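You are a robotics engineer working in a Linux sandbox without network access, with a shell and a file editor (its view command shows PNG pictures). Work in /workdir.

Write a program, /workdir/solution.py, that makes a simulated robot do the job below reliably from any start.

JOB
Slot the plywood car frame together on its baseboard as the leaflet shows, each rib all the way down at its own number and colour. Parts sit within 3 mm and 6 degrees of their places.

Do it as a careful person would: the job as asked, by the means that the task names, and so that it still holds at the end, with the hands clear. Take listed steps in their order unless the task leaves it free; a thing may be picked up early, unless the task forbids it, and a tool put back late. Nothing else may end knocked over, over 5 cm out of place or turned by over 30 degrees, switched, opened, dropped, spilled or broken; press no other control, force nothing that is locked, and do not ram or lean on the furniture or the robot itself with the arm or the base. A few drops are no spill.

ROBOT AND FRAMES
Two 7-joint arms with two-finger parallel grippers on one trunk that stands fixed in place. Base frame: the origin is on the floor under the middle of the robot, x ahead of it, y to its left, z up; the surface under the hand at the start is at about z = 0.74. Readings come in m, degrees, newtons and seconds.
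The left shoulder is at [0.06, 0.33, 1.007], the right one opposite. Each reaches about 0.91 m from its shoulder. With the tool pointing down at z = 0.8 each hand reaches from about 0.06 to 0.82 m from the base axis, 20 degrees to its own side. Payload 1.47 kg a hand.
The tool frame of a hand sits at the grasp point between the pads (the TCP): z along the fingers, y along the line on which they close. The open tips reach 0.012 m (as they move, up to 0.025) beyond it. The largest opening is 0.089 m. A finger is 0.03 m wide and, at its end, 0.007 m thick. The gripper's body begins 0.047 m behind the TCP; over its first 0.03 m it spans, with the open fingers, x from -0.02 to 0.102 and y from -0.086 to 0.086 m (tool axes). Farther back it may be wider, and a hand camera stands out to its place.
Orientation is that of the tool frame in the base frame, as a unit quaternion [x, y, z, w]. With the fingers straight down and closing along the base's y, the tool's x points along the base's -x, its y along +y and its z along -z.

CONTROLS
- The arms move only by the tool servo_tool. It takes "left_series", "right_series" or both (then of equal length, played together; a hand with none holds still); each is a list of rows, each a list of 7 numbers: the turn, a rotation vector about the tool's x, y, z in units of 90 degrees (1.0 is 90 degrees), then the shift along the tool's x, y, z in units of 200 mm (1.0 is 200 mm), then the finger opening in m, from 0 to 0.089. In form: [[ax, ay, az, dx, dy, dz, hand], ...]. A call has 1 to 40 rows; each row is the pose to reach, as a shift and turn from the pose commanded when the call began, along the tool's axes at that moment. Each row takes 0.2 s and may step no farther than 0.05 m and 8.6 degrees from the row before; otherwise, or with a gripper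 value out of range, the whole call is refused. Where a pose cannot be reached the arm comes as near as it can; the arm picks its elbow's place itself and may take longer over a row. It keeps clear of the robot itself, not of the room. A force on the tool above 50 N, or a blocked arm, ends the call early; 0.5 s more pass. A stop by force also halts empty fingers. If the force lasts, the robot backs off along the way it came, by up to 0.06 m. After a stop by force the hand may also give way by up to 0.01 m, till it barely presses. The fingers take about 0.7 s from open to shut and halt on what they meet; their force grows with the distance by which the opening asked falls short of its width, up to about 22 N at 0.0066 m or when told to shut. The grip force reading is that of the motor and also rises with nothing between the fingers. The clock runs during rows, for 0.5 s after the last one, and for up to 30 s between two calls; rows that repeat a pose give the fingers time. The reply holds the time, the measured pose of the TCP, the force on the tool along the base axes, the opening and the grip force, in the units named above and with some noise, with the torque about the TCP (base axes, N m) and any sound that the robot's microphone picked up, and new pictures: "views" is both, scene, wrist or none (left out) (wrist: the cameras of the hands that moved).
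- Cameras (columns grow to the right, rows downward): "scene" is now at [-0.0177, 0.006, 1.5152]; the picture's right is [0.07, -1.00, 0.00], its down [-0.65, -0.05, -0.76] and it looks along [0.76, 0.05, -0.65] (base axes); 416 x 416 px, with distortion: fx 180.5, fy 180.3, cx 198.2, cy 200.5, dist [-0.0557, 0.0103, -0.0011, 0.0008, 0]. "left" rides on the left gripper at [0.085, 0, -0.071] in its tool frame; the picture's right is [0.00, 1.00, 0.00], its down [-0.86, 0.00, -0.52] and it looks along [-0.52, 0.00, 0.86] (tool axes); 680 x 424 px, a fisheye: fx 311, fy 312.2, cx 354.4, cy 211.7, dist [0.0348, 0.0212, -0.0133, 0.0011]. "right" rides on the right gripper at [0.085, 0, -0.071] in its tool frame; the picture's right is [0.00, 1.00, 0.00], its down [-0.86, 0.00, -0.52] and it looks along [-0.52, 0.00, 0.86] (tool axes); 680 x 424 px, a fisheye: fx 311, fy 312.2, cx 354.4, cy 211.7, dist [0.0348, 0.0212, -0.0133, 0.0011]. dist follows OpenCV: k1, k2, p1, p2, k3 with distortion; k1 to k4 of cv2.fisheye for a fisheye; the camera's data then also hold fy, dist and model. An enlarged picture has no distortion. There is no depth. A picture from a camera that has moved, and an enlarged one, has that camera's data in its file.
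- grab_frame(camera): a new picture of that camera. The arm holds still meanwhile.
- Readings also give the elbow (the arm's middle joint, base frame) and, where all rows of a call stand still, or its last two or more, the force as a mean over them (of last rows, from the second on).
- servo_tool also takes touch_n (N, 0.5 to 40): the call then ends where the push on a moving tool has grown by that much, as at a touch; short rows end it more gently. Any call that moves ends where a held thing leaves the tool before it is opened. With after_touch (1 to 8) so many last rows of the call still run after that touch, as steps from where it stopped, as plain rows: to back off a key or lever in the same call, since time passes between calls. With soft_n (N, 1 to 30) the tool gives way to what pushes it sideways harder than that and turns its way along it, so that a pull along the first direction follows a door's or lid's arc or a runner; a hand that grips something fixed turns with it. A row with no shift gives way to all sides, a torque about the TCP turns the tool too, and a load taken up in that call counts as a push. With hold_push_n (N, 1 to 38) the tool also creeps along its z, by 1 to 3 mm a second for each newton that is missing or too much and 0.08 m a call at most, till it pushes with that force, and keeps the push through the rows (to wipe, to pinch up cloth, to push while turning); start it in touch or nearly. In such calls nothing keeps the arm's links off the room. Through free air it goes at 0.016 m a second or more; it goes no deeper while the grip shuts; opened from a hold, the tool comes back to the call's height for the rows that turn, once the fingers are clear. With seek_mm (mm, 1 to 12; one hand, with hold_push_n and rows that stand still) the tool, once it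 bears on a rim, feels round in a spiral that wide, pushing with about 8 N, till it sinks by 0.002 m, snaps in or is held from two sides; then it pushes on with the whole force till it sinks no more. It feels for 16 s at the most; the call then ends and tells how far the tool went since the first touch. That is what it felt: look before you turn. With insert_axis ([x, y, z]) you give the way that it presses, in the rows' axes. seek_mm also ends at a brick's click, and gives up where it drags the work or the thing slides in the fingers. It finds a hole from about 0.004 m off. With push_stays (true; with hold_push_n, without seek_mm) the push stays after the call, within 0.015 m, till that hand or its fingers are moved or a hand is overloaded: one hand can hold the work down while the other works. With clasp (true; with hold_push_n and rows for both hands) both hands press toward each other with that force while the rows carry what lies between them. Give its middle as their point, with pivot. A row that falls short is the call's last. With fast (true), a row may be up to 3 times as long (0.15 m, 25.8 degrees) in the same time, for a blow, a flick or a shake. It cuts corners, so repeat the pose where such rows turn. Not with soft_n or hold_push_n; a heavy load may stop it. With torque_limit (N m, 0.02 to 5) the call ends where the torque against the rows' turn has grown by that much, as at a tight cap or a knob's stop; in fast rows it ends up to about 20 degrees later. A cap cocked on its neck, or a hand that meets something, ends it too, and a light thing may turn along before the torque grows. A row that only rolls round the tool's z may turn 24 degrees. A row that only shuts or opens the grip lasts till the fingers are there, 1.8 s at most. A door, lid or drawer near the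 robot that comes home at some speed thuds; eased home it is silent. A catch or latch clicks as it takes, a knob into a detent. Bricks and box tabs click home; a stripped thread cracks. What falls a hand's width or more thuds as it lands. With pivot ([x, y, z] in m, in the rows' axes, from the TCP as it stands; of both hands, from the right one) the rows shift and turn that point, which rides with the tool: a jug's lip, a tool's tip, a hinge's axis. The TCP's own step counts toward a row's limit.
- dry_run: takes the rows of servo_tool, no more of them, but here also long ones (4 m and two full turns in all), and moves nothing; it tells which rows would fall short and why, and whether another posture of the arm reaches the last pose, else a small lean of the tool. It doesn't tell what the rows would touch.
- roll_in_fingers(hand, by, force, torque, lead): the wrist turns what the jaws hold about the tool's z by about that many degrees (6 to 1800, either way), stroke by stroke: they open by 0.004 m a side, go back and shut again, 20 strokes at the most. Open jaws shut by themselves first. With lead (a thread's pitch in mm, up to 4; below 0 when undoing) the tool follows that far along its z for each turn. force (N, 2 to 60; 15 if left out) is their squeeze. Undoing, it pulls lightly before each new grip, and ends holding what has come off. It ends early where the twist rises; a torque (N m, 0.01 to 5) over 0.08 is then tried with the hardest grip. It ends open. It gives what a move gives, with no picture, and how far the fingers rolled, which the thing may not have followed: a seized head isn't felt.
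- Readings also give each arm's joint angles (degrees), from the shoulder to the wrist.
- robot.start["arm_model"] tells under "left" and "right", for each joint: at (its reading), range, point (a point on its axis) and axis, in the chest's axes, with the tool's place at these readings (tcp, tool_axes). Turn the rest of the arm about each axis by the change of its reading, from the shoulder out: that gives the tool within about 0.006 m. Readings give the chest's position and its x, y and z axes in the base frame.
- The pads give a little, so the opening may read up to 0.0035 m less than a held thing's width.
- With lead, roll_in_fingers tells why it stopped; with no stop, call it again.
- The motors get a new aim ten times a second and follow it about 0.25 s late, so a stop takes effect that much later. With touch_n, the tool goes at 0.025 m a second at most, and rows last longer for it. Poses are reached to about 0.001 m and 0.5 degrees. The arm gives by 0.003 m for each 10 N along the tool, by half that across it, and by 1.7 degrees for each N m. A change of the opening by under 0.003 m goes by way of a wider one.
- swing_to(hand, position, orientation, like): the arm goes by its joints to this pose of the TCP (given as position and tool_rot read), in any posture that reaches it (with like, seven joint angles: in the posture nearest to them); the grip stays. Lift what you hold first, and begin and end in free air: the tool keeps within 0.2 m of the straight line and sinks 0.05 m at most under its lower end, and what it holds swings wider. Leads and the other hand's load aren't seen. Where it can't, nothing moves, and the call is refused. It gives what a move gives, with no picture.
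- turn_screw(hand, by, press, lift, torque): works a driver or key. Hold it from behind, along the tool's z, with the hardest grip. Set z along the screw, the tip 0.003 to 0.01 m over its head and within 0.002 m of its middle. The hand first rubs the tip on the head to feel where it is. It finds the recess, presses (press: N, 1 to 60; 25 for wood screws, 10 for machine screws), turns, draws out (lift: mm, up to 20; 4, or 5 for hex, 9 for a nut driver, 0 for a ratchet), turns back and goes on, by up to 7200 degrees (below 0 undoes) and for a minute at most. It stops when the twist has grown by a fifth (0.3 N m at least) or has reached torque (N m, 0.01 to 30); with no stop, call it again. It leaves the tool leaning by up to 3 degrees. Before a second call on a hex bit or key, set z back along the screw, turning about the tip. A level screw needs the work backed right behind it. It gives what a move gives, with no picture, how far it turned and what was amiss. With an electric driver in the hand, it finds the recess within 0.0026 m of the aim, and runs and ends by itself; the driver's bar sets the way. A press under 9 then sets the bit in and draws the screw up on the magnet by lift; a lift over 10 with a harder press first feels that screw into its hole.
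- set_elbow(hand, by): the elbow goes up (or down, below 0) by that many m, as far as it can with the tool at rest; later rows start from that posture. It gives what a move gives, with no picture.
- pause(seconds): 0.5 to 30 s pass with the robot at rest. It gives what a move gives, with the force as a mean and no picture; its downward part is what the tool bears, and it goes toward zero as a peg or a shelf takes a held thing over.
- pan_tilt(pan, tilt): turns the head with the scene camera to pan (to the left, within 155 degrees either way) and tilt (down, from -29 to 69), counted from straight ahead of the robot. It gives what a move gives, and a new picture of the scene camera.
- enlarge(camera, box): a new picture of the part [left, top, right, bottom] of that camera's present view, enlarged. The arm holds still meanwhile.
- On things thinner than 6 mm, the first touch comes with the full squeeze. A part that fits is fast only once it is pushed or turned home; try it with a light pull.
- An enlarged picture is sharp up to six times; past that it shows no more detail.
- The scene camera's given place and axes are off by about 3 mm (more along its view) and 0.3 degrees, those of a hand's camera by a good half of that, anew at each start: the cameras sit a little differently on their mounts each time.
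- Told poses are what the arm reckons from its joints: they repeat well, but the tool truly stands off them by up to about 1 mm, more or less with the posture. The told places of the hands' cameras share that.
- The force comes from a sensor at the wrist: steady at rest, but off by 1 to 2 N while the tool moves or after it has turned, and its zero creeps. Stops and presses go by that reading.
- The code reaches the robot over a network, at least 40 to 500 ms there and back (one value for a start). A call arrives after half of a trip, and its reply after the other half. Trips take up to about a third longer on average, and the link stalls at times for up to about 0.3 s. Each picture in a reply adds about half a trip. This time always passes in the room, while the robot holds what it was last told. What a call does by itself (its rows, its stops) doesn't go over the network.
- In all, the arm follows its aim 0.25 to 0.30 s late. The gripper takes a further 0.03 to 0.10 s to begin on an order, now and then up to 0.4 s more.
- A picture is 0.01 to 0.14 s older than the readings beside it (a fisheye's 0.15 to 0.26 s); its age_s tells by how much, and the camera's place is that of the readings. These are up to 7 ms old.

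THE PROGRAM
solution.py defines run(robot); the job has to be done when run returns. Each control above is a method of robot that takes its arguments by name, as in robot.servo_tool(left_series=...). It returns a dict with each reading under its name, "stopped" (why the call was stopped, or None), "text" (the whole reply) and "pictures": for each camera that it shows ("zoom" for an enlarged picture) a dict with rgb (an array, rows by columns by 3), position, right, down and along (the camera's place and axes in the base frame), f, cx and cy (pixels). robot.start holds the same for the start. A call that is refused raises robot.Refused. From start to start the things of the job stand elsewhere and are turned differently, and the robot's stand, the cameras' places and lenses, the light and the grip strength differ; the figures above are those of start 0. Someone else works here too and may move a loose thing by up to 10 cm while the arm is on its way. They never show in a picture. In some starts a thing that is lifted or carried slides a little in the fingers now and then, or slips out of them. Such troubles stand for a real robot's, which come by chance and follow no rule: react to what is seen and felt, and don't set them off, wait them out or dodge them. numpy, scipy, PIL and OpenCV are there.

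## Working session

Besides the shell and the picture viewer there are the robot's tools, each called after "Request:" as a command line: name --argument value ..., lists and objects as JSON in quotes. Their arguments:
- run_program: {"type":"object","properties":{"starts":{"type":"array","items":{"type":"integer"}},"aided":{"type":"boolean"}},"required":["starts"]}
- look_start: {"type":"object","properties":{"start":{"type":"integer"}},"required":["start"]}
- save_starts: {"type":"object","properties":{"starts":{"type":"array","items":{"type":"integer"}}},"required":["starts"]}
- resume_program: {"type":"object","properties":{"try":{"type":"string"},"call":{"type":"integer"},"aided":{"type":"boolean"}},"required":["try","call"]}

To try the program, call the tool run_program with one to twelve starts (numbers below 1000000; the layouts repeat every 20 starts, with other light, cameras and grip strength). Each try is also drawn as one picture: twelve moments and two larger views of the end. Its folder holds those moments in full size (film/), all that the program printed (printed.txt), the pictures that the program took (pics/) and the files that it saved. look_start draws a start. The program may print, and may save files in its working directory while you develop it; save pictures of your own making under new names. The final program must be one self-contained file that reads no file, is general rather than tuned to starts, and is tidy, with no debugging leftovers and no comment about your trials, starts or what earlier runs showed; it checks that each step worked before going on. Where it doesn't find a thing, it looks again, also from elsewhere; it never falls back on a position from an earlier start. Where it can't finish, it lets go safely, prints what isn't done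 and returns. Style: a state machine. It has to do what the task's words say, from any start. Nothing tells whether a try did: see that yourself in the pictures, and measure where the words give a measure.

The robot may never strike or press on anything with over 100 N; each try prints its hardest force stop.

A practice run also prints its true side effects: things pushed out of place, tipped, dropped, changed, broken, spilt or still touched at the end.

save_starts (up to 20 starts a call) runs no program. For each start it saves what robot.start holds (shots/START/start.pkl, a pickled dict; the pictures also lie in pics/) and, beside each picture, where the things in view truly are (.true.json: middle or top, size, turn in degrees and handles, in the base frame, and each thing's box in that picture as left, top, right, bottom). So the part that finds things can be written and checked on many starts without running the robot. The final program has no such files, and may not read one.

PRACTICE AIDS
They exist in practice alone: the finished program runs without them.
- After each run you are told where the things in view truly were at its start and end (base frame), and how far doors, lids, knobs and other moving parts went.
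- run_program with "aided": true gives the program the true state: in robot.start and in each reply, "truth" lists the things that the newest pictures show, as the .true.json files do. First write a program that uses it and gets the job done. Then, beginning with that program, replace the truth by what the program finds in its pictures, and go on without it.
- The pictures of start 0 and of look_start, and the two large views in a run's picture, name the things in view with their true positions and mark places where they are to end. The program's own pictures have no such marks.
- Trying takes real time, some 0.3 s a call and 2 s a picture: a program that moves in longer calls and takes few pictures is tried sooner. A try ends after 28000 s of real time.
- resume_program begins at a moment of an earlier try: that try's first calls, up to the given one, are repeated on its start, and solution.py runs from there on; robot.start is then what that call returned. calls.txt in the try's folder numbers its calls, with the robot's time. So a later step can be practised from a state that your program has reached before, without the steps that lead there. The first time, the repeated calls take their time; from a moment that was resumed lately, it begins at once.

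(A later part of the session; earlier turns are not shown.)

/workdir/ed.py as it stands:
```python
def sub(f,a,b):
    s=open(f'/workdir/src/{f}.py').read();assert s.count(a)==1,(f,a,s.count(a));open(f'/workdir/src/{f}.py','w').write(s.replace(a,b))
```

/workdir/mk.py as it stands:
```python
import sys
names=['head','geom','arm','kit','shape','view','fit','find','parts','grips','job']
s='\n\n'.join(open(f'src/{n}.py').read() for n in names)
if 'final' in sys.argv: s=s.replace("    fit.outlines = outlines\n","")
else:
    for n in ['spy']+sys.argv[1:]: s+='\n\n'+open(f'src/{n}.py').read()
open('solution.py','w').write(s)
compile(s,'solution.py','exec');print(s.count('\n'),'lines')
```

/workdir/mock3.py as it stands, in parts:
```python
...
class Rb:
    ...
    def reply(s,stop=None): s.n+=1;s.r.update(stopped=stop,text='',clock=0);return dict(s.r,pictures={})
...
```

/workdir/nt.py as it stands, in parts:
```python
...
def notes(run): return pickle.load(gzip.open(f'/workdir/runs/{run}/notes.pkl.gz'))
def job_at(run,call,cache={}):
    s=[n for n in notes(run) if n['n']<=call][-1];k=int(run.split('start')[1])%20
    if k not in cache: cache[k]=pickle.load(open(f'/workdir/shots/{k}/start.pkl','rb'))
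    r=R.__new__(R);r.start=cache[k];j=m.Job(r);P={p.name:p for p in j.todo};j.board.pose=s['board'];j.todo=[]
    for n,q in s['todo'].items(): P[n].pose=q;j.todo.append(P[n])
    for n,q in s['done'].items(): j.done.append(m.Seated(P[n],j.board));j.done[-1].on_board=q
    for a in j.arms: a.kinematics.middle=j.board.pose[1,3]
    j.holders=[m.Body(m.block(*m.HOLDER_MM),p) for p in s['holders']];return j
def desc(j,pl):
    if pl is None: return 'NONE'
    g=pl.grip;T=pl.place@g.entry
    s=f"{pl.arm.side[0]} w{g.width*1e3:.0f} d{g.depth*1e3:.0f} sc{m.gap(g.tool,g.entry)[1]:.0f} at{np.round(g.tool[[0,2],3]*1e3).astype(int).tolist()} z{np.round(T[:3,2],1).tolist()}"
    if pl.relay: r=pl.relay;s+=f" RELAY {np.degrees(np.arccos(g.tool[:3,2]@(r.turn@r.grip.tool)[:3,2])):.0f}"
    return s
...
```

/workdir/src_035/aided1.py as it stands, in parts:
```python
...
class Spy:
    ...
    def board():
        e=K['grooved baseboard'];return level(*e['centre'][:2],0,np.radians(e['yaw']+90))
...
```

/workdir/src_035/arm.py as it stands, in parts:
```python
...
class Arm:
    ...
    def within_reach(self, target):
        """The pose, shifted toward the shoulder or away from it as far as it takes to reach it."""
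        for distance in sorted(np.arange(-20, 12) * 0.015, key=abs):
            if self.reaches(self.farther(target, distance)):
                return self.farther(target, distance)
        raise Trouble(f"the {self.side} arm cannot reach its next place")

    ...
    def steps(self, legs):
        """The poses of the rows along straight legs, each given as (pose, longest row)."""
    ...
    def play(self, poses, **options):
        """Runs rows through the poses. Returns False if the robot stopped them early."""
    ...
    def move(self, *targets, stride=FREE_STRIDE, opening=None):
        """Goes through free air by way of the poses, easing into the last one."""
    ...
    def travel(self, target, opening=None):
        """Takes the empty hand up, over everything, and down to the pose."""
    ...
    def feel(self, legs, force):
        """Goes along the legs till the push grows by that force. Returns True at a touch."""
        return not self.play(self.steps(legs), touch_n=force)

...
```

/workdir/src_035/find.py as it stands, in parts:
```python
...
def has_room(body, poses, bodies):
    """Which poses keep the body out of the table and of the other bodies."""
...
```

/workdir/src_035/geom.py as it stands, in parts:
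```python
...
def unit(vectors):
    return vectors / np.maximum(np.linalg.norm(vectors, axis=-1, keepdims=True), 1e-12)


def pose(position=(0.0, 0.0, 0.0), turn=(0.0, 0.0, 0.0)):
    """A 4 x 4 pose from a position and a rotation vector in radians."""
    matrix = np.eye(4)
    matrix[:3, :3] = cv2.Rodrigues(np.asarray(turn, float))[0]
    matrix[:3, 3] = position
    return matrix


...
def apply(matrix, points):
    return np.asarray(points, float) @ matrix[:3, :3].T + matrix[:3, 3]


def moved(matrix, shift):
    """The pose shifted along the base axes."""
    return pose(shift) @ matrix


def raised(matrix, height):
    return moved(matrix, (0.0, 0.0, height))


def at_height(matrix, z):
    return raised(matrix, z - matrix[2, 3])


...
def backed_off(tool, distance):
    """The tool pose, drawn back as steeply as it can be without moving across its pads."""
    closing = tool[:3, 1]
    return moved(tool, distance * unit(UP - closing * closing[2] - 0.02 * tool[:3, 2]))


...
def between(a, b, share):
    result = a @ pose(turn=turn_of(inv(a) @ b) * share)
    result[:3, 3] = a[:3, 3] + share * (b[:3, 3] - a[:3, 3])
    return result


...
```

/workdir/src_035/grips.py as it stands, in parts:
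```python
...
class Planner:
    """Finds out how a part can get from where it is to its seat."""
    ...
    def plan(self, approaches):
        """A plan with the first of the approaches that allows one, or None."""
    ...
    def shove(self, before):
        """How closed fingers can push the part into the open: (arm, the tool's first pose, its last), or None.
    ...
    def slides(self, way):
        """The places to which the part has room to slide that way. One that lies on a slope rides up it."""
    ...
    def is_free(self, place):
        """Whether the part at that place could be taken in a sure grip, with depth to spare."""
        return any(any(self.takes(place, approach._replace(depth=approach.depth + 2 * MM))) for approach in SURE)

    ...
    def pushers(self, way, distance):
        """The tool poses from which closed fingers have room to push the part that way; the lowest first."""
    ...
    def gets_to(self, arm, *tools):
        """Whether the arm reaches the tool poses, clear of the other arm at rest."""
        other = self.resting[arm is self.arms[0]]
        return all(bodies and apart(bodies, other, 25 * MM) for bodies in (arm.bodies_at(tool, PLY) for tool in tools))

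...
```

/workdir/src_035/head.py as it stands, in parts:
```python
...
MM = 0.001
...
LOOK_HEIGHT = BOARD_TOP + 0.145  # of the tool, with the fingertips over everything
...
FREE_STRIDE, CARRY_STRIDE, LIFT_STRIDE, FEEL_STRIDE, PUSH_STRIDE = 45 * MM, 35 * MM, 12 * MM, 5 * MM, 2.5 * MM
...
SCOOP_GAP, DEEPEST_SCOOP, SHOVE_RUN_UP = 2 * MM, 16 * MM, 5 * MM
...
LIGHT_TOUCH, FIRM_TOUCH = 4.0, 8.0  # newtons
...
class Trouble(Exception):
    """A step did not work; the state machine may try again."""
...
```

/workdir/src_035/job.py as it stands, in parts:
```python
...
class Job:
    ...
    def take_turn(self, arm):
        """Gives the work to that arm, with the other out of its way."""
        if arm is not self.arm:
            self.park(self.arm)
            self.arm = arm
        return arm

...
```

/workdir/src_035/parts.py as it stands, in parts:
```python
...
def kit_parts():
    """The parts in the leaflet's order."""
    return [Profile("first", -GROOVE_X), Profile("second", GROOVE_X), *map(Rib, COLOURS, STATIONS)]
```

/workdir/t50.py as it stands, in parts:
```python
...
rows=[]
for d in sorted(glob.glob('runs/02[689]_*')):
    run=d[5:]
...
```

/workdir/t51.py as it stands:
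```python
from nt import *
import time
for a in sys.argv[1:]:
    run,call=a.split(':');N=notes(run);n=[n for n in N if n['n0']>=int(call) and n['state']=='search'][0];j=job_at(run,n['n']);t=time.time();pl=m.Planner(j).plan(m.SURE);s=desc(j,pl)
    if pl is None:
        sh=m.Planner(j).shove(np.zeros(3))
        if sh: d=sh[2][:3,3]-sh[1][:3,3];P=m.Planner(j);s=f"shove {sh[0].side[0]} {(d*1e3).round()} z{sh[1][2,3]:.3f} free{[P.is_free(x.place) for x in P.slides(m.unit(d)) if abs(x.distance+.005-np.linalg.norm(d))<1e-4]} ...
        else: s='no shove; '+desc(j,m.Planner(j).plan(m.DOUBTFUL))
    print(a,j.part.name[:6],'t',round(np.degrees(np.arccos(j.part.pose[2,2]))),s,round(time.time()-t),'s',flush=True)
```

```bash
cd /workdir && python - <<'E'
from ed import sub
sub('head','SCOOP_GAP, DEEPEST_SCOOP, SHOVE_RUN_UP = 2 * MM, 16 * MM, 5 * MM','SCOOP_GAP, DEEPEST_SCOOP = 2 * MM, 16 * MM\nSHOVE_RUN_UP, SHOVE_DROP = 5 * MM, 50 * MM  # before a push; so much of the way down to it is straight')
sub('grips','''                for start, arm in product(self.pushers(way, distance), self.arms):
                    end = moved(start, way * (distance + SHOVE_RUN_UP))
                    if self.gets_to(arm, start, end, at_height(start, LOOK_HEIGHT), at_height(end, LOOK_HEIGHT)):
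                        return arm, start, end
        return None
''','''                for start in self.pushers(way, distance):
                    end = moved(start, way * (distance + SHOVE_RUN_UP))
                    for arm in self.arms:
                        if self.gets_down(arm, start) and self.gets_down(arm, end):
                            return arm, start, end
        return None

    def gets_down(self, arm, tool):
        """Whether the closed hand can come from over everything to that tool pose, on a slant if it has to."""
        low = raised(tool, SHOVE_DROP)
        return (self.gets_to(arm, tool, low) and self.gets_to(arm, high := arm.overhead(tool))
                and all(self.has_room(between(low, high, share), 0.0, MM) for share in (0.2, 0.4, 0.7)))
''')
sub('grips','''raised(end, height * MM) for end in (path[0], start) for height in (15, 30, 50)]''','''raised(end, SHOVE_DROP * share) for end in (path[0], start) for share in (0.3, 0.6, 1.0)]''')
sub('arm','''    def hand(self):
''','''    def overhead(self, target):
        """The nearest pose that it reaches with the fingertips over everything."""
        return self.within_reach(at_height(target, max(target[2, 3], LOOK_HEIGHT)))

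    def hand(self):
''')
sub('job','''        self.take_turn(arm).travel(at_height(start, LOOK_HEIGHT), 0.0)
        if not arm.feel([(start, FEEL_STRIDE)], LIGHT_TOUCH):''','''        self.take_turn(arm).travel(arm.overhead(start), 0.0)
        if not arm.feel([(raised(start, SHOVE_DROP), FEEL_STRIDE), (start, FEEL_STRIDE)], LIGHT_TOUCH):''')
sub('job','''        arm.move(at_height(arm.aim, LOOK_HEIGHT), stride=LIFT_STRIDE)
        return self.search''','''        up = at_height(arm.aim, max(arm.aim[2, 3], start[2, 3] + SHOVE_DROP))
        arm.move(up, arm.overhead(up), stride=LIFT_STRIDE)
        return self.search''')
sub('job','''        back = backed_off(tool, 0.06)
        return self.arm.within_reach(at_height(back, max(back[2, 3], LOOK_HEIGHT)))''','''        return self.arm.overhead(backed_off(tool, 0.06))''')
# tell why a call was stopped
sub('arm','''        """Runs rows through the poses. Returns False if the robot stopped them early."""''','''        """Runs rows through the poses. Returns why the robot stopped them early, or None."""''')
sub('arm','''                    self.aim = self.pose.copy()
                return False
            self.aim = batch[-1].copy()
        return True''','''                    self.aim = self.pose.copy()
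                return reply["stopped"].split(";")[0]
            self.aim = batch[-1].copy()
        return None''')
sub('arm','''        if not self.play(poses):
            raise Trouble(f"the {self.side} arm was stopped on its way")''','''        if stopped := self.play(poses):
            raise Trouble(f"a move was {stopped}")''')
sub('arm','''        return not self.play(self.steps(legs), touch_n=force)''','''        return self.play(self.steps(legs), touch_n=force) is not None''')
E
grep -n "\.play(" src/*.py | grep -v "^src/res\|aided" | cut -c1-170; python mk.py && python t51.py 036_start111:148
cat > t56.py <<'E'
"""planner coverage: recorded fallen poses, moved to other layouts. args: layouts"""
from nt import *
import glob,time,re
LAY={1:(.45,.155),4:(.6,.155),10:(.55,-.045),8:(.45,.055),5:(.6,.055)}
cases=[]
for d in sorted(glob.glob('runs/02[689]_*')+glob.glob('runs/03[6-9]_*')):
    run=d[5:]
    try: N=notes(run)
    except Exception: continue
    seen=set()
    for i,n in enumerate(N):
        if n['state']=='search' and n['next']=='locate' and n['part'] not in seen and 'rib' in n['part']:
            seen.add(n['part']);P=n['todo'][n['part']]
            if P[2,2]<.99 and not any(q is None for q in n['todo'].values()) and len(n['todo'])==10-[p.name for p in m.kit_parts()].index(n['part']): cases.append((run,n['n0'],n['n']))
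print(len(cases),'cases',flush=True)
for lay in map(int,sys.argv[1:]):
  for run,n0,n in cases:
    j=job_at(run,n);sh=np.r_[np.array(LAY[lay])-j.board.pose[:2,3],0]
    for b in [j.board]+j.todo+j.holders: b.pose=m.moved(b.pose,sh)
    for a in j.arms: a.kinematics.middle=j.board.pose[1,3]
    t=time.time();pl=m.Planner(j).plan(m.SURE);s=desc(j,pl)
    if pl is None:
        sh=m.Planner(j).shove(np.zeros(3))
        if sh: d=sh[2][:3,3]-sh[1][:3,3];P=m.Planner(j);s=f"shove {sh[0].side[0]} {(d*1e3).round()[:2]} free{[P.is_free(x.place) for x in P.slides(m.unit(d)) if abs(x.distance+.005-np.linalg.norm(d))<1e-4]}"
        else: s='no shove; '+desc(j,m.Planner(j).plan(m.DOUBTFUL))
    p=j.part;print(lay,f'{run}:{n0}',p.name[:3],'t',round(np.degrees(np.arccos(p.pose[2,2]))),((m.apply(p.pose,p.shape.middle)-j.board.pose[:3,3])*1e3).round().astype(int),s,round(time.time()-t),'s',flush=True)
E
(OMP_NUM_THREADS=1 python t56.py 1 > v/c1.txt 2>&1 &) ; (OMP_NUM_THREADS=1 python t56.py 4 > v/c4.txt 2>&1 &) ; sleep 500; wc -l v/c1.txt v/c4.txt; head -1 v/c1.txt; grep -h "shove\|NONE" v/c1.txt v/c4.txt
```

```text
src/arm.py:176:        if stopped := self.play(poses):
src/arm.py:196:        return self.play(self.steps(legs), touch_n=force) is not None
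src/arm.py:200:        self.play([self.aim])
src/exp.py:16:            arm.play(arm.steps([(raised(arm.aim,SCOOP_RISE),FEEL_STRIDE)]),True,touch_n=8);arm.grip(0);job.look(arm);w=arm.width;d=None;n=spy.n
2013 lines
036_start111:148 red ri t 76 shove l [55. -0.  0.] z0.781 free[True] 9 s
  39 v/c1.txt
  39 v/c4.txt
  78 total
38 cases
1 026_start17:106 red t 123 [ 23 204  -6] shove l [-75.   0.] free[True] 20 s
1 026_start18:163 ora t 59 [  33 -355    5] shove r [-55.   0.] free[True] 8 s
1 026_start24:189 ora t 15 [  28 -254    8] shove r [-55.   1.] free[True] 8 s
1 028_start41:162 red t 22 [ 33 256   1] shove l [55. -1.] free[True] 9 s
1 028_start41:297 yel t 50 [  36 -265   11] shove r [-55.  -0.] free[True] 7 s
1 028_start41:403 gre t 36 [ 29 265  25] shove l [-55.   0.] free[True] 30 s
1 028_start42:191 ora t 58 [  38 -354    5] shove r [55.  0.] free[True] 11 s
1 028_start43:286 yel t 83 [-149 -131  -25] no shove; NONE 14 s
1 028_start49:454 gre t 63 [ 30 282   2] shove l [-55.   0.] free[True] 8 s
1 028_start64:109 red t 64 [ 24 212  -7] shove l [-75.  -1.] free[True] 19 s
1 028_start64:357 yel t 61 [  26 -199   -2] shove r [55. -0.] free[True] 8 s
1 028_start64:477 gre t 20 [ 28 256  23] shove l [-55.   2.] free[True] 20 s
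1 028_start65:267 gre t 13 [ 28 254  24] shove l [-55.   0.] free[True] 9 s
1 028_start65:548 bla t 63 [ 13 202  -2] shove l [-55.   0.] free[True] 10 s
1 028_start70:268 gre t 63 [ 29 285   3] shove l [-55.  -0.] free[True] 9 s
1 028_start73:295 gre t 15 [ 24 256  22] shove l [-55.   1.] free[True] 15 s
1 029_start93:218 gre t 106 [ 36 428 -16] shove l [-55.  -0.] free[True] 10 s
4 026_start17:106 red t 123 [ 23 204  -6] shove l [55. -0.] free[True] 9 s
4 026_start18:163 ora t 59 [  33 -355    5] shove r [-55.   0.] free[True] 8 s
4 026_start24:189 ora t 15 [  28 -254    8] shove r [-55.   1.] free[True] 7 s
4 028_start41:162 red t 22 [ 33 256   1] shove l [55. -1.] free[True] 8 s
4 028_start41:297 yel t 50 [  36 -265   11] shove r [-55.  -0.] free[True] 8 s
4 028_start41:660 bla t 91 [ 28 259  -5] shove l [-55.   0.] free[True] 18 s
4 028_start42:191 ora t 58 [  38 -354    5] shove r [55.  0.] free[True] 8 s
4 028_start43:286 yel t 83 [-149 -131  -25] no shove; NONE 14 s
4 028_start64:109 red t 64 [ 24 212  -7] shove l [55.  1.] free[True] 7 s
4 028_start64:357 yel t 61 [  26 -199   -2] shove r [55. -0.] free[True] 8 s
4 028_start64:477 gre t 20 [ 28 256  23] shove l [55. -2.] free[True] 8 s
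4 028_start65:267 gre t 13 [ 28 254  24] shove l [-55.   0.] free[True] 8 s
4 028_start65:548 bla t 63 [ 13 202  -2] shove l [-55.   0.] free[True] 9 s
4 028_start68:557 bla t 91 [ 39 261  -4] shove l [-55.   1.] free[True] 19 s
4 028_start73:295 gre t 15 [ 24 256  22] shove l [55. -1.] free[True] 8 s
```

```bash
cd /workdir && python mk.py drop
```

```text
2050 lines
```

Request:
run_program --starts '[121,124,125,128,130,133,122,123,126,129]' --aided true

```text
start 121: the program ran to its end; ended at 1686 s after 763 calls; force stops 0; side effects: none; picture: runs/037_start121/film.png
truly, at the start (base frame, m): side profile middle [0.603, 0.345, 0.803], turned -90.0 degrees; side profile middle [0.603, -0.035, 0.803], turned -90.0 degrees; red taped rib middle [0.485, 0.445, 0.775], turned 0.0 degrees; orange taped rib middle [0.485, -0.18, 0.78], turned 0.0 degrees; yellow taped rib middle [0.485, -0.09, 0.784], turned 0.0 degrees; green taped rib middle [0.485, 0.535, 0.796], turned 0.0 degrees; teal taped rib middle [0.485, -0.135, 0.8], turned 0.0 degrees; blue taped rib middle [0.485, 0.4, 0.797], turned 0.0 degrees; purple taped rib middle [0.485, -0.225, 0.789], turned 0.0 degrees; black taped rib middle [0.485, 0.49, 0.784], turned 0.0 degrees; grooved baseboard middle [0.45, 0.155, 0.762], turned -90.0 degrees; frame board middle [0.485, 0.155, 0.752], turned -90.0 degrees
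truly, at the end (base frame, m): side profile middle [0.416, 0.155, 0.815], turned -90.0 degrees; side profile middle [0.484, 0.155, 0.815], turned -90.0 degrees; red taped rib middle [0.449, 0.015, 0.795], turned 0.0 degrees; orange taped rib middle [0.449, 0.055, 0.8], turned 0.0 degrees; yellow taped rib middle [0.449, 0.095, 0.804], turned 0.0 degrees; green taped rib middle [0.449, 0.135, 0.816], turned 0.0 degrees; teal taped rib middle [0.449, 0.175, 0.82], turned 180.0 degrees; blue taped rib middle [0.449, 0.215, 0.817], turned 0.0 degrees; purple taped rib middle [0.449, 0.255, 0.809], turned 0.0 degrees; black taped rib middle [0.45, 0.296, 0.804], turned 0.0 degrees; frame leaflet middle [0.774, 0.248, 0.873], turned -91.0 degrees; grooved baseboard middle [0.45, 0.155, 0.762], turned -90.0 degrees; frame board middle [0.485, 0.155, 0.752], turned -90.0 degrees
The frame is complete.
RESULT fir red ora yel gre tea blu pur bla

start 124: the program ran to its end; ended at 1589 s after 677 calls; force stops 0; side effects: none; picture: runs/037_start124/film.png
truly, at the start (base frame, m): side profile middle [0.753, 0.345, 0.803], turned -90.0 degrees; side profile middle [0.753, -0.035, 0.803], turned -90.0 degrees; red taped rib middle [0.635, 0.445, 0.775], turned 0.0 degrees; orange taped rib middle [0.635, -0.18, 0.78], turned 0.0 degrees; yellow taped rib middle [0.635, -0.09, 0.784], turned 0.0 degrees; green taped rib middle [0.635, 0.535, 0.796], turned 0.0 degrees; teal taped rib middle [0.635, -0.135, 0.8], turned 0.0 degrees; blue taped rib middle [0.635, 0.4, 0.797], turned 0.0 degrees; purple taped rib middle [0.635, -0.225, 0.789], turned 0.0 degrees; black taped rib middle [0.635, 0.49, 0.784], turned 0.0 degrees; grooved baseboard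 middle [0.6, 0.155, 0.762], turned -90.0 degrees
truly, at the end (base frame, m): side profile middle [0.566, 0.155, 0.815], turned -90.0 degrees; side profile middle [0.634, 0.155, 0.815], turned -90.0 degrees; red taped rib middle [0.668, 0.369, 0.763], turned 5.0 degrees; orange taped rib middle [0.6, 0.055, 0.8], turned 0.0 degrees; yellow taped rib middle [0.6, 0.095, 0.804], turned 0.0 degrees; green taped rib middle [0.6, 0.135, 0.816], turned 0.0 degrees; teal taped rib middle [0.6, 0.175, 0.82], turned 0.0 degrees; blue taped rib middle [0.6, 0.214, 0.817], turned 0.0 degrees; purple taped rib middle [0.601, 0.255, 0.809], turned -180.0 degrees; black taped rib middle [0.601, 0.295, 0.804], turned 0.0 degrees; grooved baseboard middle [0.6, 0.155, 0.762], turned -90.0 degrees; frame board middle [0.635, 0.155, 0.752], turned -90.0 degrees
The frame is complete.
RESULT sec red Xred:can get a ora yel gre tea blu pur bla

start 125: the program ran to its end; ended at 1216 s after 634 calls; force stops 0; side effects: none; picture: runs/037_start125/film.png
truly, at the start (base frame, m): side profile middle [0.753, 0.245, 0.803], turned -90.0 degrees; side profile middle [0.753, -0.135, 0.803], turned -90.0 degrees; red taped rib middle [0.635, 0.345, 0.775], turned 0.0 degrees; orange taped rib middle [0.635, -0.28, 0.78], turned 0.0 degrees; yellow taped rib middle [0.635, -0.19, 0.784], turned 0.0 degrees; green taped rib middle [0.635, 0.435, 0.796], turned 0.0 degrees; teal taped rib middle [0.635, -0.235, 0.8], turned 0.0 degrees; blue taped rib middle [0.635, 0.3, 0.797], turned 0.0 degrees; purple taped rib middle [0.635, -0.325, 0.789], turned 0.0 degrees; black taped rib middle [0.635, 0.39, 0.784], turned 0.0 degrees; grooved baseboard middle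 [0.6, 0.055, 0.762], turned -90.0 degrees; frame board middle [0.635, 0.055, 0.752], turned -90.0 degrees
truly, at the end (base frame, m): side profile middle [0.566, 0.055, 0.815], turned -90.0 degrees; side profile middle [0.634, 0.055, 0.815], turned -90.0 degrees; red taped rib middle [0.6, -0.085, 0.795], turned 0.0 degrees; orange taped rib middle [0.6, -0.045, 0.8], turned 0.0 degrees; yellow taped rib middle [0.6, -0.005, 0.804], turned 0.0 degrees; green taped rib middle [0.6, 0.035, 0.816], turned 0.0 degrees; teal taped rib middle [0.6, 0.075, 0.82], turned 0.0 degrees; blue taped rib middle [0.6, 0.115, 0.817], turned 0.0 degrees; purple taped rib middle [0.6, 0.155, 0.809], turned 0.0 degrees; black taped rib middle [0.6, 0.195, 0.804], turned 0.0 degrees; grooved baseboard middle [0.6, 0.055, 0.762], turned -90.0 degrees; frame board middle [0.635, 0.055, 0.752], turned -90.0 degrees
The frame is complete.
RESULT sec red ora yel gre tea blu pur bla

start 128: the program ran to its end; ended at 981 s after 569 calls; force stops 0; side effects: none; picture: runs/037_start128/film.png
truly, at the start (base frame, m): side profile middle [0.603, 0.245, 0.803], turned -90.0 degrees; side profile middle [0.603, -0.135, 0.803], turned -90.0 degrees; red taped rib middle [0.485, 0.345, 0.775], turned 0.0 degrees; orange taped rib middle [0.485, -0.28, 0.78], turned 0.0 degrees; yellow taped rib middle [0.485, -0.19, 0.784], turned 0.0 degrees; green taped rib middle [0.485, 0.435, 0.796], turned 0.0 degrees; teal taped rib middle [0.485, -0.235, 0.8], turned 0.0 degrees; blue taped rib middle [0.485, 0.3, 0.797], turned 0.0 degrees; purple taped rib middle [0.485, -0.325, 0.789], turned 0.0 degrees; black taped rib middle [0.485, 0.39, 0.784], turned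 0.0 degrees; grooved baseboard middle [0.45, 0.055, 0.762], turned -90.0 degrees; frame board middle [0.485, 0.055, 0.752], turned -90.0 degrees
truly, at the end (base frame, m): side profile middle [0.416, 0.056, 0.815], turned -90.0 degrees; side profile middle [0.484, 0.056, 0.815], turned -90.0 degrees; red taped rib middle [0.45, -0.085, 0.795], turned 0.0 degrees; orange taped rib middle [0.451, -0.045, 0.8], turned 0.0 degrees; yellow taped rib middle [0.45, -0.004, 0.804], turned 0.0 degrees; green taped rib middle [0.451, 0.035, 0.816], turned 0.0 degrees; teal taped rib middle [0.45, 0.076, 0.82], turned 0.0 degrees; blue taped rib middle [0.45, 0.116, 0.817], turned 0.0 degrees; purple taped rib middle [0.45, 0.156, 0.809], turned 0.0 degrees; black taped rib middle [0.45, 0.196, 0.804], turned 0.0 degrees; grooved baseboard middle [0.45, 0.055, 0.762], turned -90.0 degrees; frame board middle [0.485, 0.055, 0.752], turned -90.0 degrees
The frame is complete.
RESULT sec ora yel gre tea blu pur bla

start 130: the program ran to its end; ended at 1228 s after 637 calls; force stops 0; side effects: none; picture: runs/037_start130/film.png
truly, at the start (base frame, m): side profile middle [0.703, 0.145, 0.803], turned -90.0 degrees; side profile middle [0.703, -0.235, 0.803], turned -90.0 degrees; red taped rib middle [0.585, 0.245, 0.775], turned 0.0 degrees; orange taped rib middle [0.585, -0.38, 0.78], turned 0.0 degrees; yellow taped rib middle [0.585, -0.29, 0.784], turned 0.0 degrees; green taped rib middle [0.585, 0.335, 0.796], turned 0.0 degrees; teal taped rib middle [0.585, -0.335, 0.8], turned 0.0 degrees; blue taped rib middle [0.585, 0.2, 0.797], turned 0.0 degrees; purple taped rib middle [0.585, -0.425, 0.789], turned 0.0 degrees; black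 taped rib middle [0.585, 0.29, 0.784], turned 0.0 degrees; grooved baseboard middle [0.55, -0.045, 0.762], turned -90.0 degrees; frame board middle [0.585, -0.045, 0.752], turned -90.0 degrees
truly, at the end (base frame, m): side profile middle [0.516, -0.045, 0.815], turned -90.0 degrees; side profile middle [0.584, -0.044, 0.815], turned -90.0 degrees; red taped rib middle [0.551, -0.185, 0.795], turned 0.0 degrees; orange taped rib middle [0.551, -0.145, 0.8], turned 0.0 degrees; yellow taped rib middle [0.551, -0.105, 0.804], turned 0.0 degrees; green taped rib middle [0.551, -0.065, 0.816], turned 0.0 degrees; teal taped rib middle [0.55, -0.025, 0.82], turned 0.0 degrees; blue taped rib middle [0.55, 0.016, 0.817], turned 0.0 degrees; purple taped rib middle [0.55, 0.055, 0.809], turned -180.0 degrees; black taped rib middle [0.55, 0.095, 0.804], turned 0.0 degrees; grooved baseboard middle [0.55, -0.045, 0.762], turned -90.0 degrees; frame board middle [0.585, -0.045, 0.752], turned -90.0 degrees
The frame is complete.
RESULT fir red ora yel gre tea blu pur bla

start 133: the program ran to its end; ended at 1257 s after 658 calls; force stops 0; side effects: none; picture: runs/037_start133/film.png
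truly, at the start (base frame, m): side profile middle [0.703, 0.345, 0.803], turned -90.0 degrees; side profile middle [0.703, -0.035, 0.803], turned -90.0 degrees; red taped rib middle [0.585, 0.445, 0.775], turned 0.0 degrees; orange taped rib middle [0.585, -0.18, 0.78], turned 0.0 degrees; yellow taped rib middle [0.585, -0.09, 0.784], turned 0.0 degrees; green taped rib middle [0.585, 0.535, 0.796], turned 0.0 degrees; teal taped rib middle [0.585, -0.135, 0.8], turned 0.0 degrees; blue taped rib middle [0.585, 0.4, 0.797], turned 0.0 degrees; purple taped rib middle [0.585, -0.225, 0.789], turned 0.0 degrees; black taped rib middle [0.585, 0.49, 0.784], turned 0.0 degrees
truly, at the end (base frame, m): side profile middle [0.516, 0.155, 0.815], turned -90.0 degrees; side profile middle [0.584, 0.155, 0.815], turned -90.0 degrees; red taped rib middle [0.55, 0.015, 0.795], turned 0.0 degrees; orange taped rib middle [0.551, 0.055, 0.8], turned 0.0 degrees; yellow taped rib middle [0.551, 0.095, 0.804], turned 0.0 degrees; green taped rib middle [0.551, 0.135, 0.816], turned 0.0 degrees; teal taped rib middle [0.551, 0.175, 0.82], turned 0.0 degrees; blue taped rib middle [0.551, 0.215, 0.817], turned 0.0 degrees; purple taped rib middle [0.55, 0.255, 0.809], turned 0.0 degrees; black taped rib middle [0.55, 0.295, 0.804], turned 180.0 degrees; grooved baseboard middle [0.55, 0.155, 0.762], turned -90.0 degrees; frame board middle [0.585, 0.155, 0.752], turned -90.0 degrees
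The frame is complete.
RESULT sec red ora yel gre tea blu pur bla

start 122: the program ran to its end; ended at 1787 s after 730 calls; force stops 0; side effects: none; picture: runs/037_start122/film.png
truly, at the start (base frame, m): side profile middle [0.703, 0.345, 0.803], turned -90.0 degrees; side profile middle [0.703, -0.035, 0.803], turned -90.0 degrees; red taped rib middle [0.585, 0.445, 0.775], turned 0.0 degrees; orange taped rib middle [0.585, -0.18, 0.78], turned 0.0 degrees; yellow taped rib middle [0.585, -0.09, 0.784], turned 0.0 degrees; green taped rib middle [0.585, 0.535, 0.796], turned 0.0 degrees; teal taped rib middle [0.585, -0.135, 0.8], turned 0.0 degrees; blue taped rib middle [0.585, 0.4, 0.797], turned 0.0 degrees; purple taped rib middle [0.585, -0.225, 0.789], turned 0.0 degrees; black taped rib middle [0.585, 0.49, 0.784], turned 0.0 degrees; grooved baseboard middle [0.55, 0.155, 0.762], turned -90.0 degrees; frame board middle [0.585, 0.155, 0.752], turned -90.0 degrees
truly, at the end (base frame, m): side profile middle [0.516, 0.155, 0.815], turned -90.0 degrees; side profile middle [0.584, 0.155, 0.815], turned -90.0 degrees; red taped rib middle [0.55, 0.015, 0.795], turned 180.0 degrees; orange taped rib middle [0.55, 0.055, 0.8], turned 0.0 degrees; yellow taped rib middle [0.55, 0.095, 0.804], turned 0.0 degrees; green taped rib middle [0.55, 0.135, 0.816], turned 0.0 degrees; teal taped rib middle [0.55, 0.175, 0.82], turned 0.0 degrees; blue taped rib middle [0.55, 0.215, 0.817], turned 0.0 degrees; purple taped rib middle [0.55, 0.255, 0.809], turned 0.0 degrees; black taped rib middle [0.55, 0.295, 0.804], turned 0.0 degrees; grooved baseboard middle [0.55, 0.155, 0.762], turned -90.0 degrees; frame board middle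 [0.585, 0.155, 0.752], turned -90.0 degrees
The frame is complete.
RESULT sec red ora yel gre tea blu pur bla

start 123: the program ran to its end; ended at 1029 s after 586 calls; force stops 0; side effects: none; picture: runs/037_start123/film.png
truly, at the start (base frame, m): side profile middle [0.703, 0.195, 0.803], turned -90.0 degrees; side profile middle [0.703, -0.185, 0.803], turned -90.0 degrees; red taped rib middle [0.585, 0.295, 0.775], turned 0.0 degrees; orange taped rib middle [0.585, -0.33, 0.78], turned 0.0 degrees; yellow taped rib middle [0.585, -0.24, 0.784], turned 0.0 degrees; green taped rib middle [0.585, 0.385, 0.796], turned 0.0 degrees; teal taped rib middle [0.585, -0.285, 0.8], turned 0.0 degrees; blue taped rib middle [0.585, 0.25, 0.797], turned 0.0 degrees; purple taped rib middle [0.585, -0.375, 0.789], turned 0.0 degrees; black taped rib middle [0.585, 0.34, 0.784], turned 0.0 degrees; grooved baseboard middle [0.55, 0.005, 0.762], turned -90.0 degrees; frame board middle [0.585, 0.005, 0.752], turned -90.0 degrees
truly, at the end (base frame, m): side profile middle [0.516, 0.005, 0.815], turned -90.0 degrees; side profile middle [0.584, 0.005, 0.815], turned -90.0 degrees; red taped rib middle [0.55, -0.135, 0.795], turned 0.0 degrees; orange taped rib middle [0.55, -0.095, 0.8], turned 0.0 degrees; yellow taped rib middle [0.55, -0.055, 0.804], turned 0.0 degrees; green taped rib middle [0.55, -0.015, 0.816], turned 1.0 degrees; teal taped rib middle [0.55, 0.025, 0.82], turned 180.0 degrees; blue taped rib middle [0.55, 0.064, 0.817], turned 0.0 degrees; purple taped rib middle [0.55, 0.105, 0.809], turned 0.0 degrees; black taped rib middle [0.551, 0.144, 0.804], turned 0.0 degrees; grooved baseboard middle [0.55, 0.005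, 0.762], turned -90.0 degrees; frame board middle [0.585, 0.005, 0.752], turned -90.0 degrees
The frame is complete.
RESULT fir red ora yel gre tea blu pur bla

start 126: the program ran to its end; ended at 1636 s after 769 calls; force stops 0; side effects: none; picture: runs/037_start126/film.png
truly, at the start (base frame, m): side profile middle [0.703, 0.195, 0.803], turned -90.0 degrees; side profile middle [0.703, -0.185, 0.803], turned -90.0 degrees; red taped rib middle [0.585, 0.295, 0.775], turned 0.0 degrees; orange taped rib middle [0.585, -0.33, 0.78], turned 0.0 degrees; yellow taped rib middle [0.585, -0.24, 0.784], turned 0.0 degrees; green taped rib middle [0.585, 0.385, 0.796], turned 0.0 degrees; teal taped rib middle [0.585, -0.285, 0.8], turned 0.0 degrees; blue taped rib middle [0.585, 0.25, 0.797], turned 0.0 degrees; purple taped rib middle [0.585, -0.375, 0.789], turned 0.0 degrees; black taped rib middle [0.585, 0.34, 0.784], turned 0.0 degrees; grooved baseboard middle [0.55, 0.005, 0.762], turned -90.0 degrees; frame board middle [0.585, 0.005, 0.752], turned -90.0 degrees
truly, at the end (base frame, m): side profile middle [0.516, 0.005, 0.815], turned -90.0 degrees; side profile middle [0.584, 0.005, 0.815], turned -90.0 degrees; red taped rib middle [0.55, -0.135, 0.795], turned 0.0 degrees; orange taped rib middle [0.55, -0.095, 0.8], turned 0.0 degrees; yellow taped rib middle [0.55, -0.055, 0.804], turned 0.0 degrees; green taped rib middle [0.55, -0.015, 0.816], turned 0.0 degrees; teal taped rib middle [0.55, 0.025, 0.82], turned 0.0 degrees; blue taped rib middle [0.55, 0.065, 0.817], turned 0.0 degrees; purple taped rib middle [0.55, 0.105, 0.809], turned 0.0 degrees; black taped rib middle [0.549, 0.145, 0.804], turned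 0.0 degrees; grooved baseboard middle [0.55, 0.005, 0.762], turned -90.0 degrees; frame board middle [0.585, 0.005, 0.752], turned -90.0 degrees
The frame is complete.
RESULT red ora yel gre blu pur bla

start 129: the program ran to its end; ended at 1639 s after 758 calls; force stops 0; side effects: none; picture: runs/037_start129/film.png
truly, at the start (base frame, m): side profile middle [0.653, 0.245, 0.803], turned -90.0 degrees; side profile middle [0.653, -0.135, 0.803], turned -90.0 degrees; red taped rib middle [0.535, 0.345, 0.775], turned 0.0 degrees; orange taped rib middle [0.535, -0.28, 0.78], turned 0.0 degrees; yellow taped rib middle [0.535, -0.19, 0.784], turned 0.0 degrees; green taped rib middle [0.535, 0.435, 0.796], turned 0.0 degrees; teal taped rib middle [0.535, -0.235, 0.8], turned 0.0 degrees; blue taped rib middle [0.535, 0.3, 0.797], turned 0.0 degrees; purple taped rib middle [0.535, -0.325, 0.789], turned 0.0 degrees; black taped rib middle [0.535, 0.39, 0.784], turned 0.0 degrees; grooved baseboard middle [0.5, 0.055, 0.762], turned -90.0 degrees; frame board middle [0.535, 0.055, 0.752], turned -90.0 degrees; frame leaflet middle [0.814, 0.119, 0.873], turned -93.0 degrees
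truly, at the end (base frame, m): side profile middle [0.466, 0.055, 0.815], turned -90.0 degrees; side profile middle [0.534, 0.055, 0.815], turned -90.0 degrees; red taped rib middle [0.5, -0.085, 0.795], turned -180.0 degrees; orange taped rib middle [0.5, -0.044, 0.8], turned 0.0 degrees; yellow taped rib middle [0.5, -0.004, 0.804], turned 0.0 degrees; green taped rib middle [0.5, 0.035, 0.816], turned 0.0 degrees; teal taped rib middle [0.5, 0.075, 0.82], turned 0.0 degrees; blue taped rib middle [0.501, 0.115, 0.817], turned 0.0 degrees; purple taped rib middle [0.5, 0.155, 0.809], turned 0.0 degrees; black taped rib middle [0.501, 0.196, 0.804], turned 0.0 degrees; grooved baseboard middle [0.5, 0.055, 0.762], turned -90.0 degrees; frame board middle [0.535, 0.055, 0.752], turned -90.0 degrees; frame leaflet middle [0.814, 0.119, 0.873], turned -93.0 degrees
The frame is complete.
RESULT fir red ora yel gre tea blu pur bla
```

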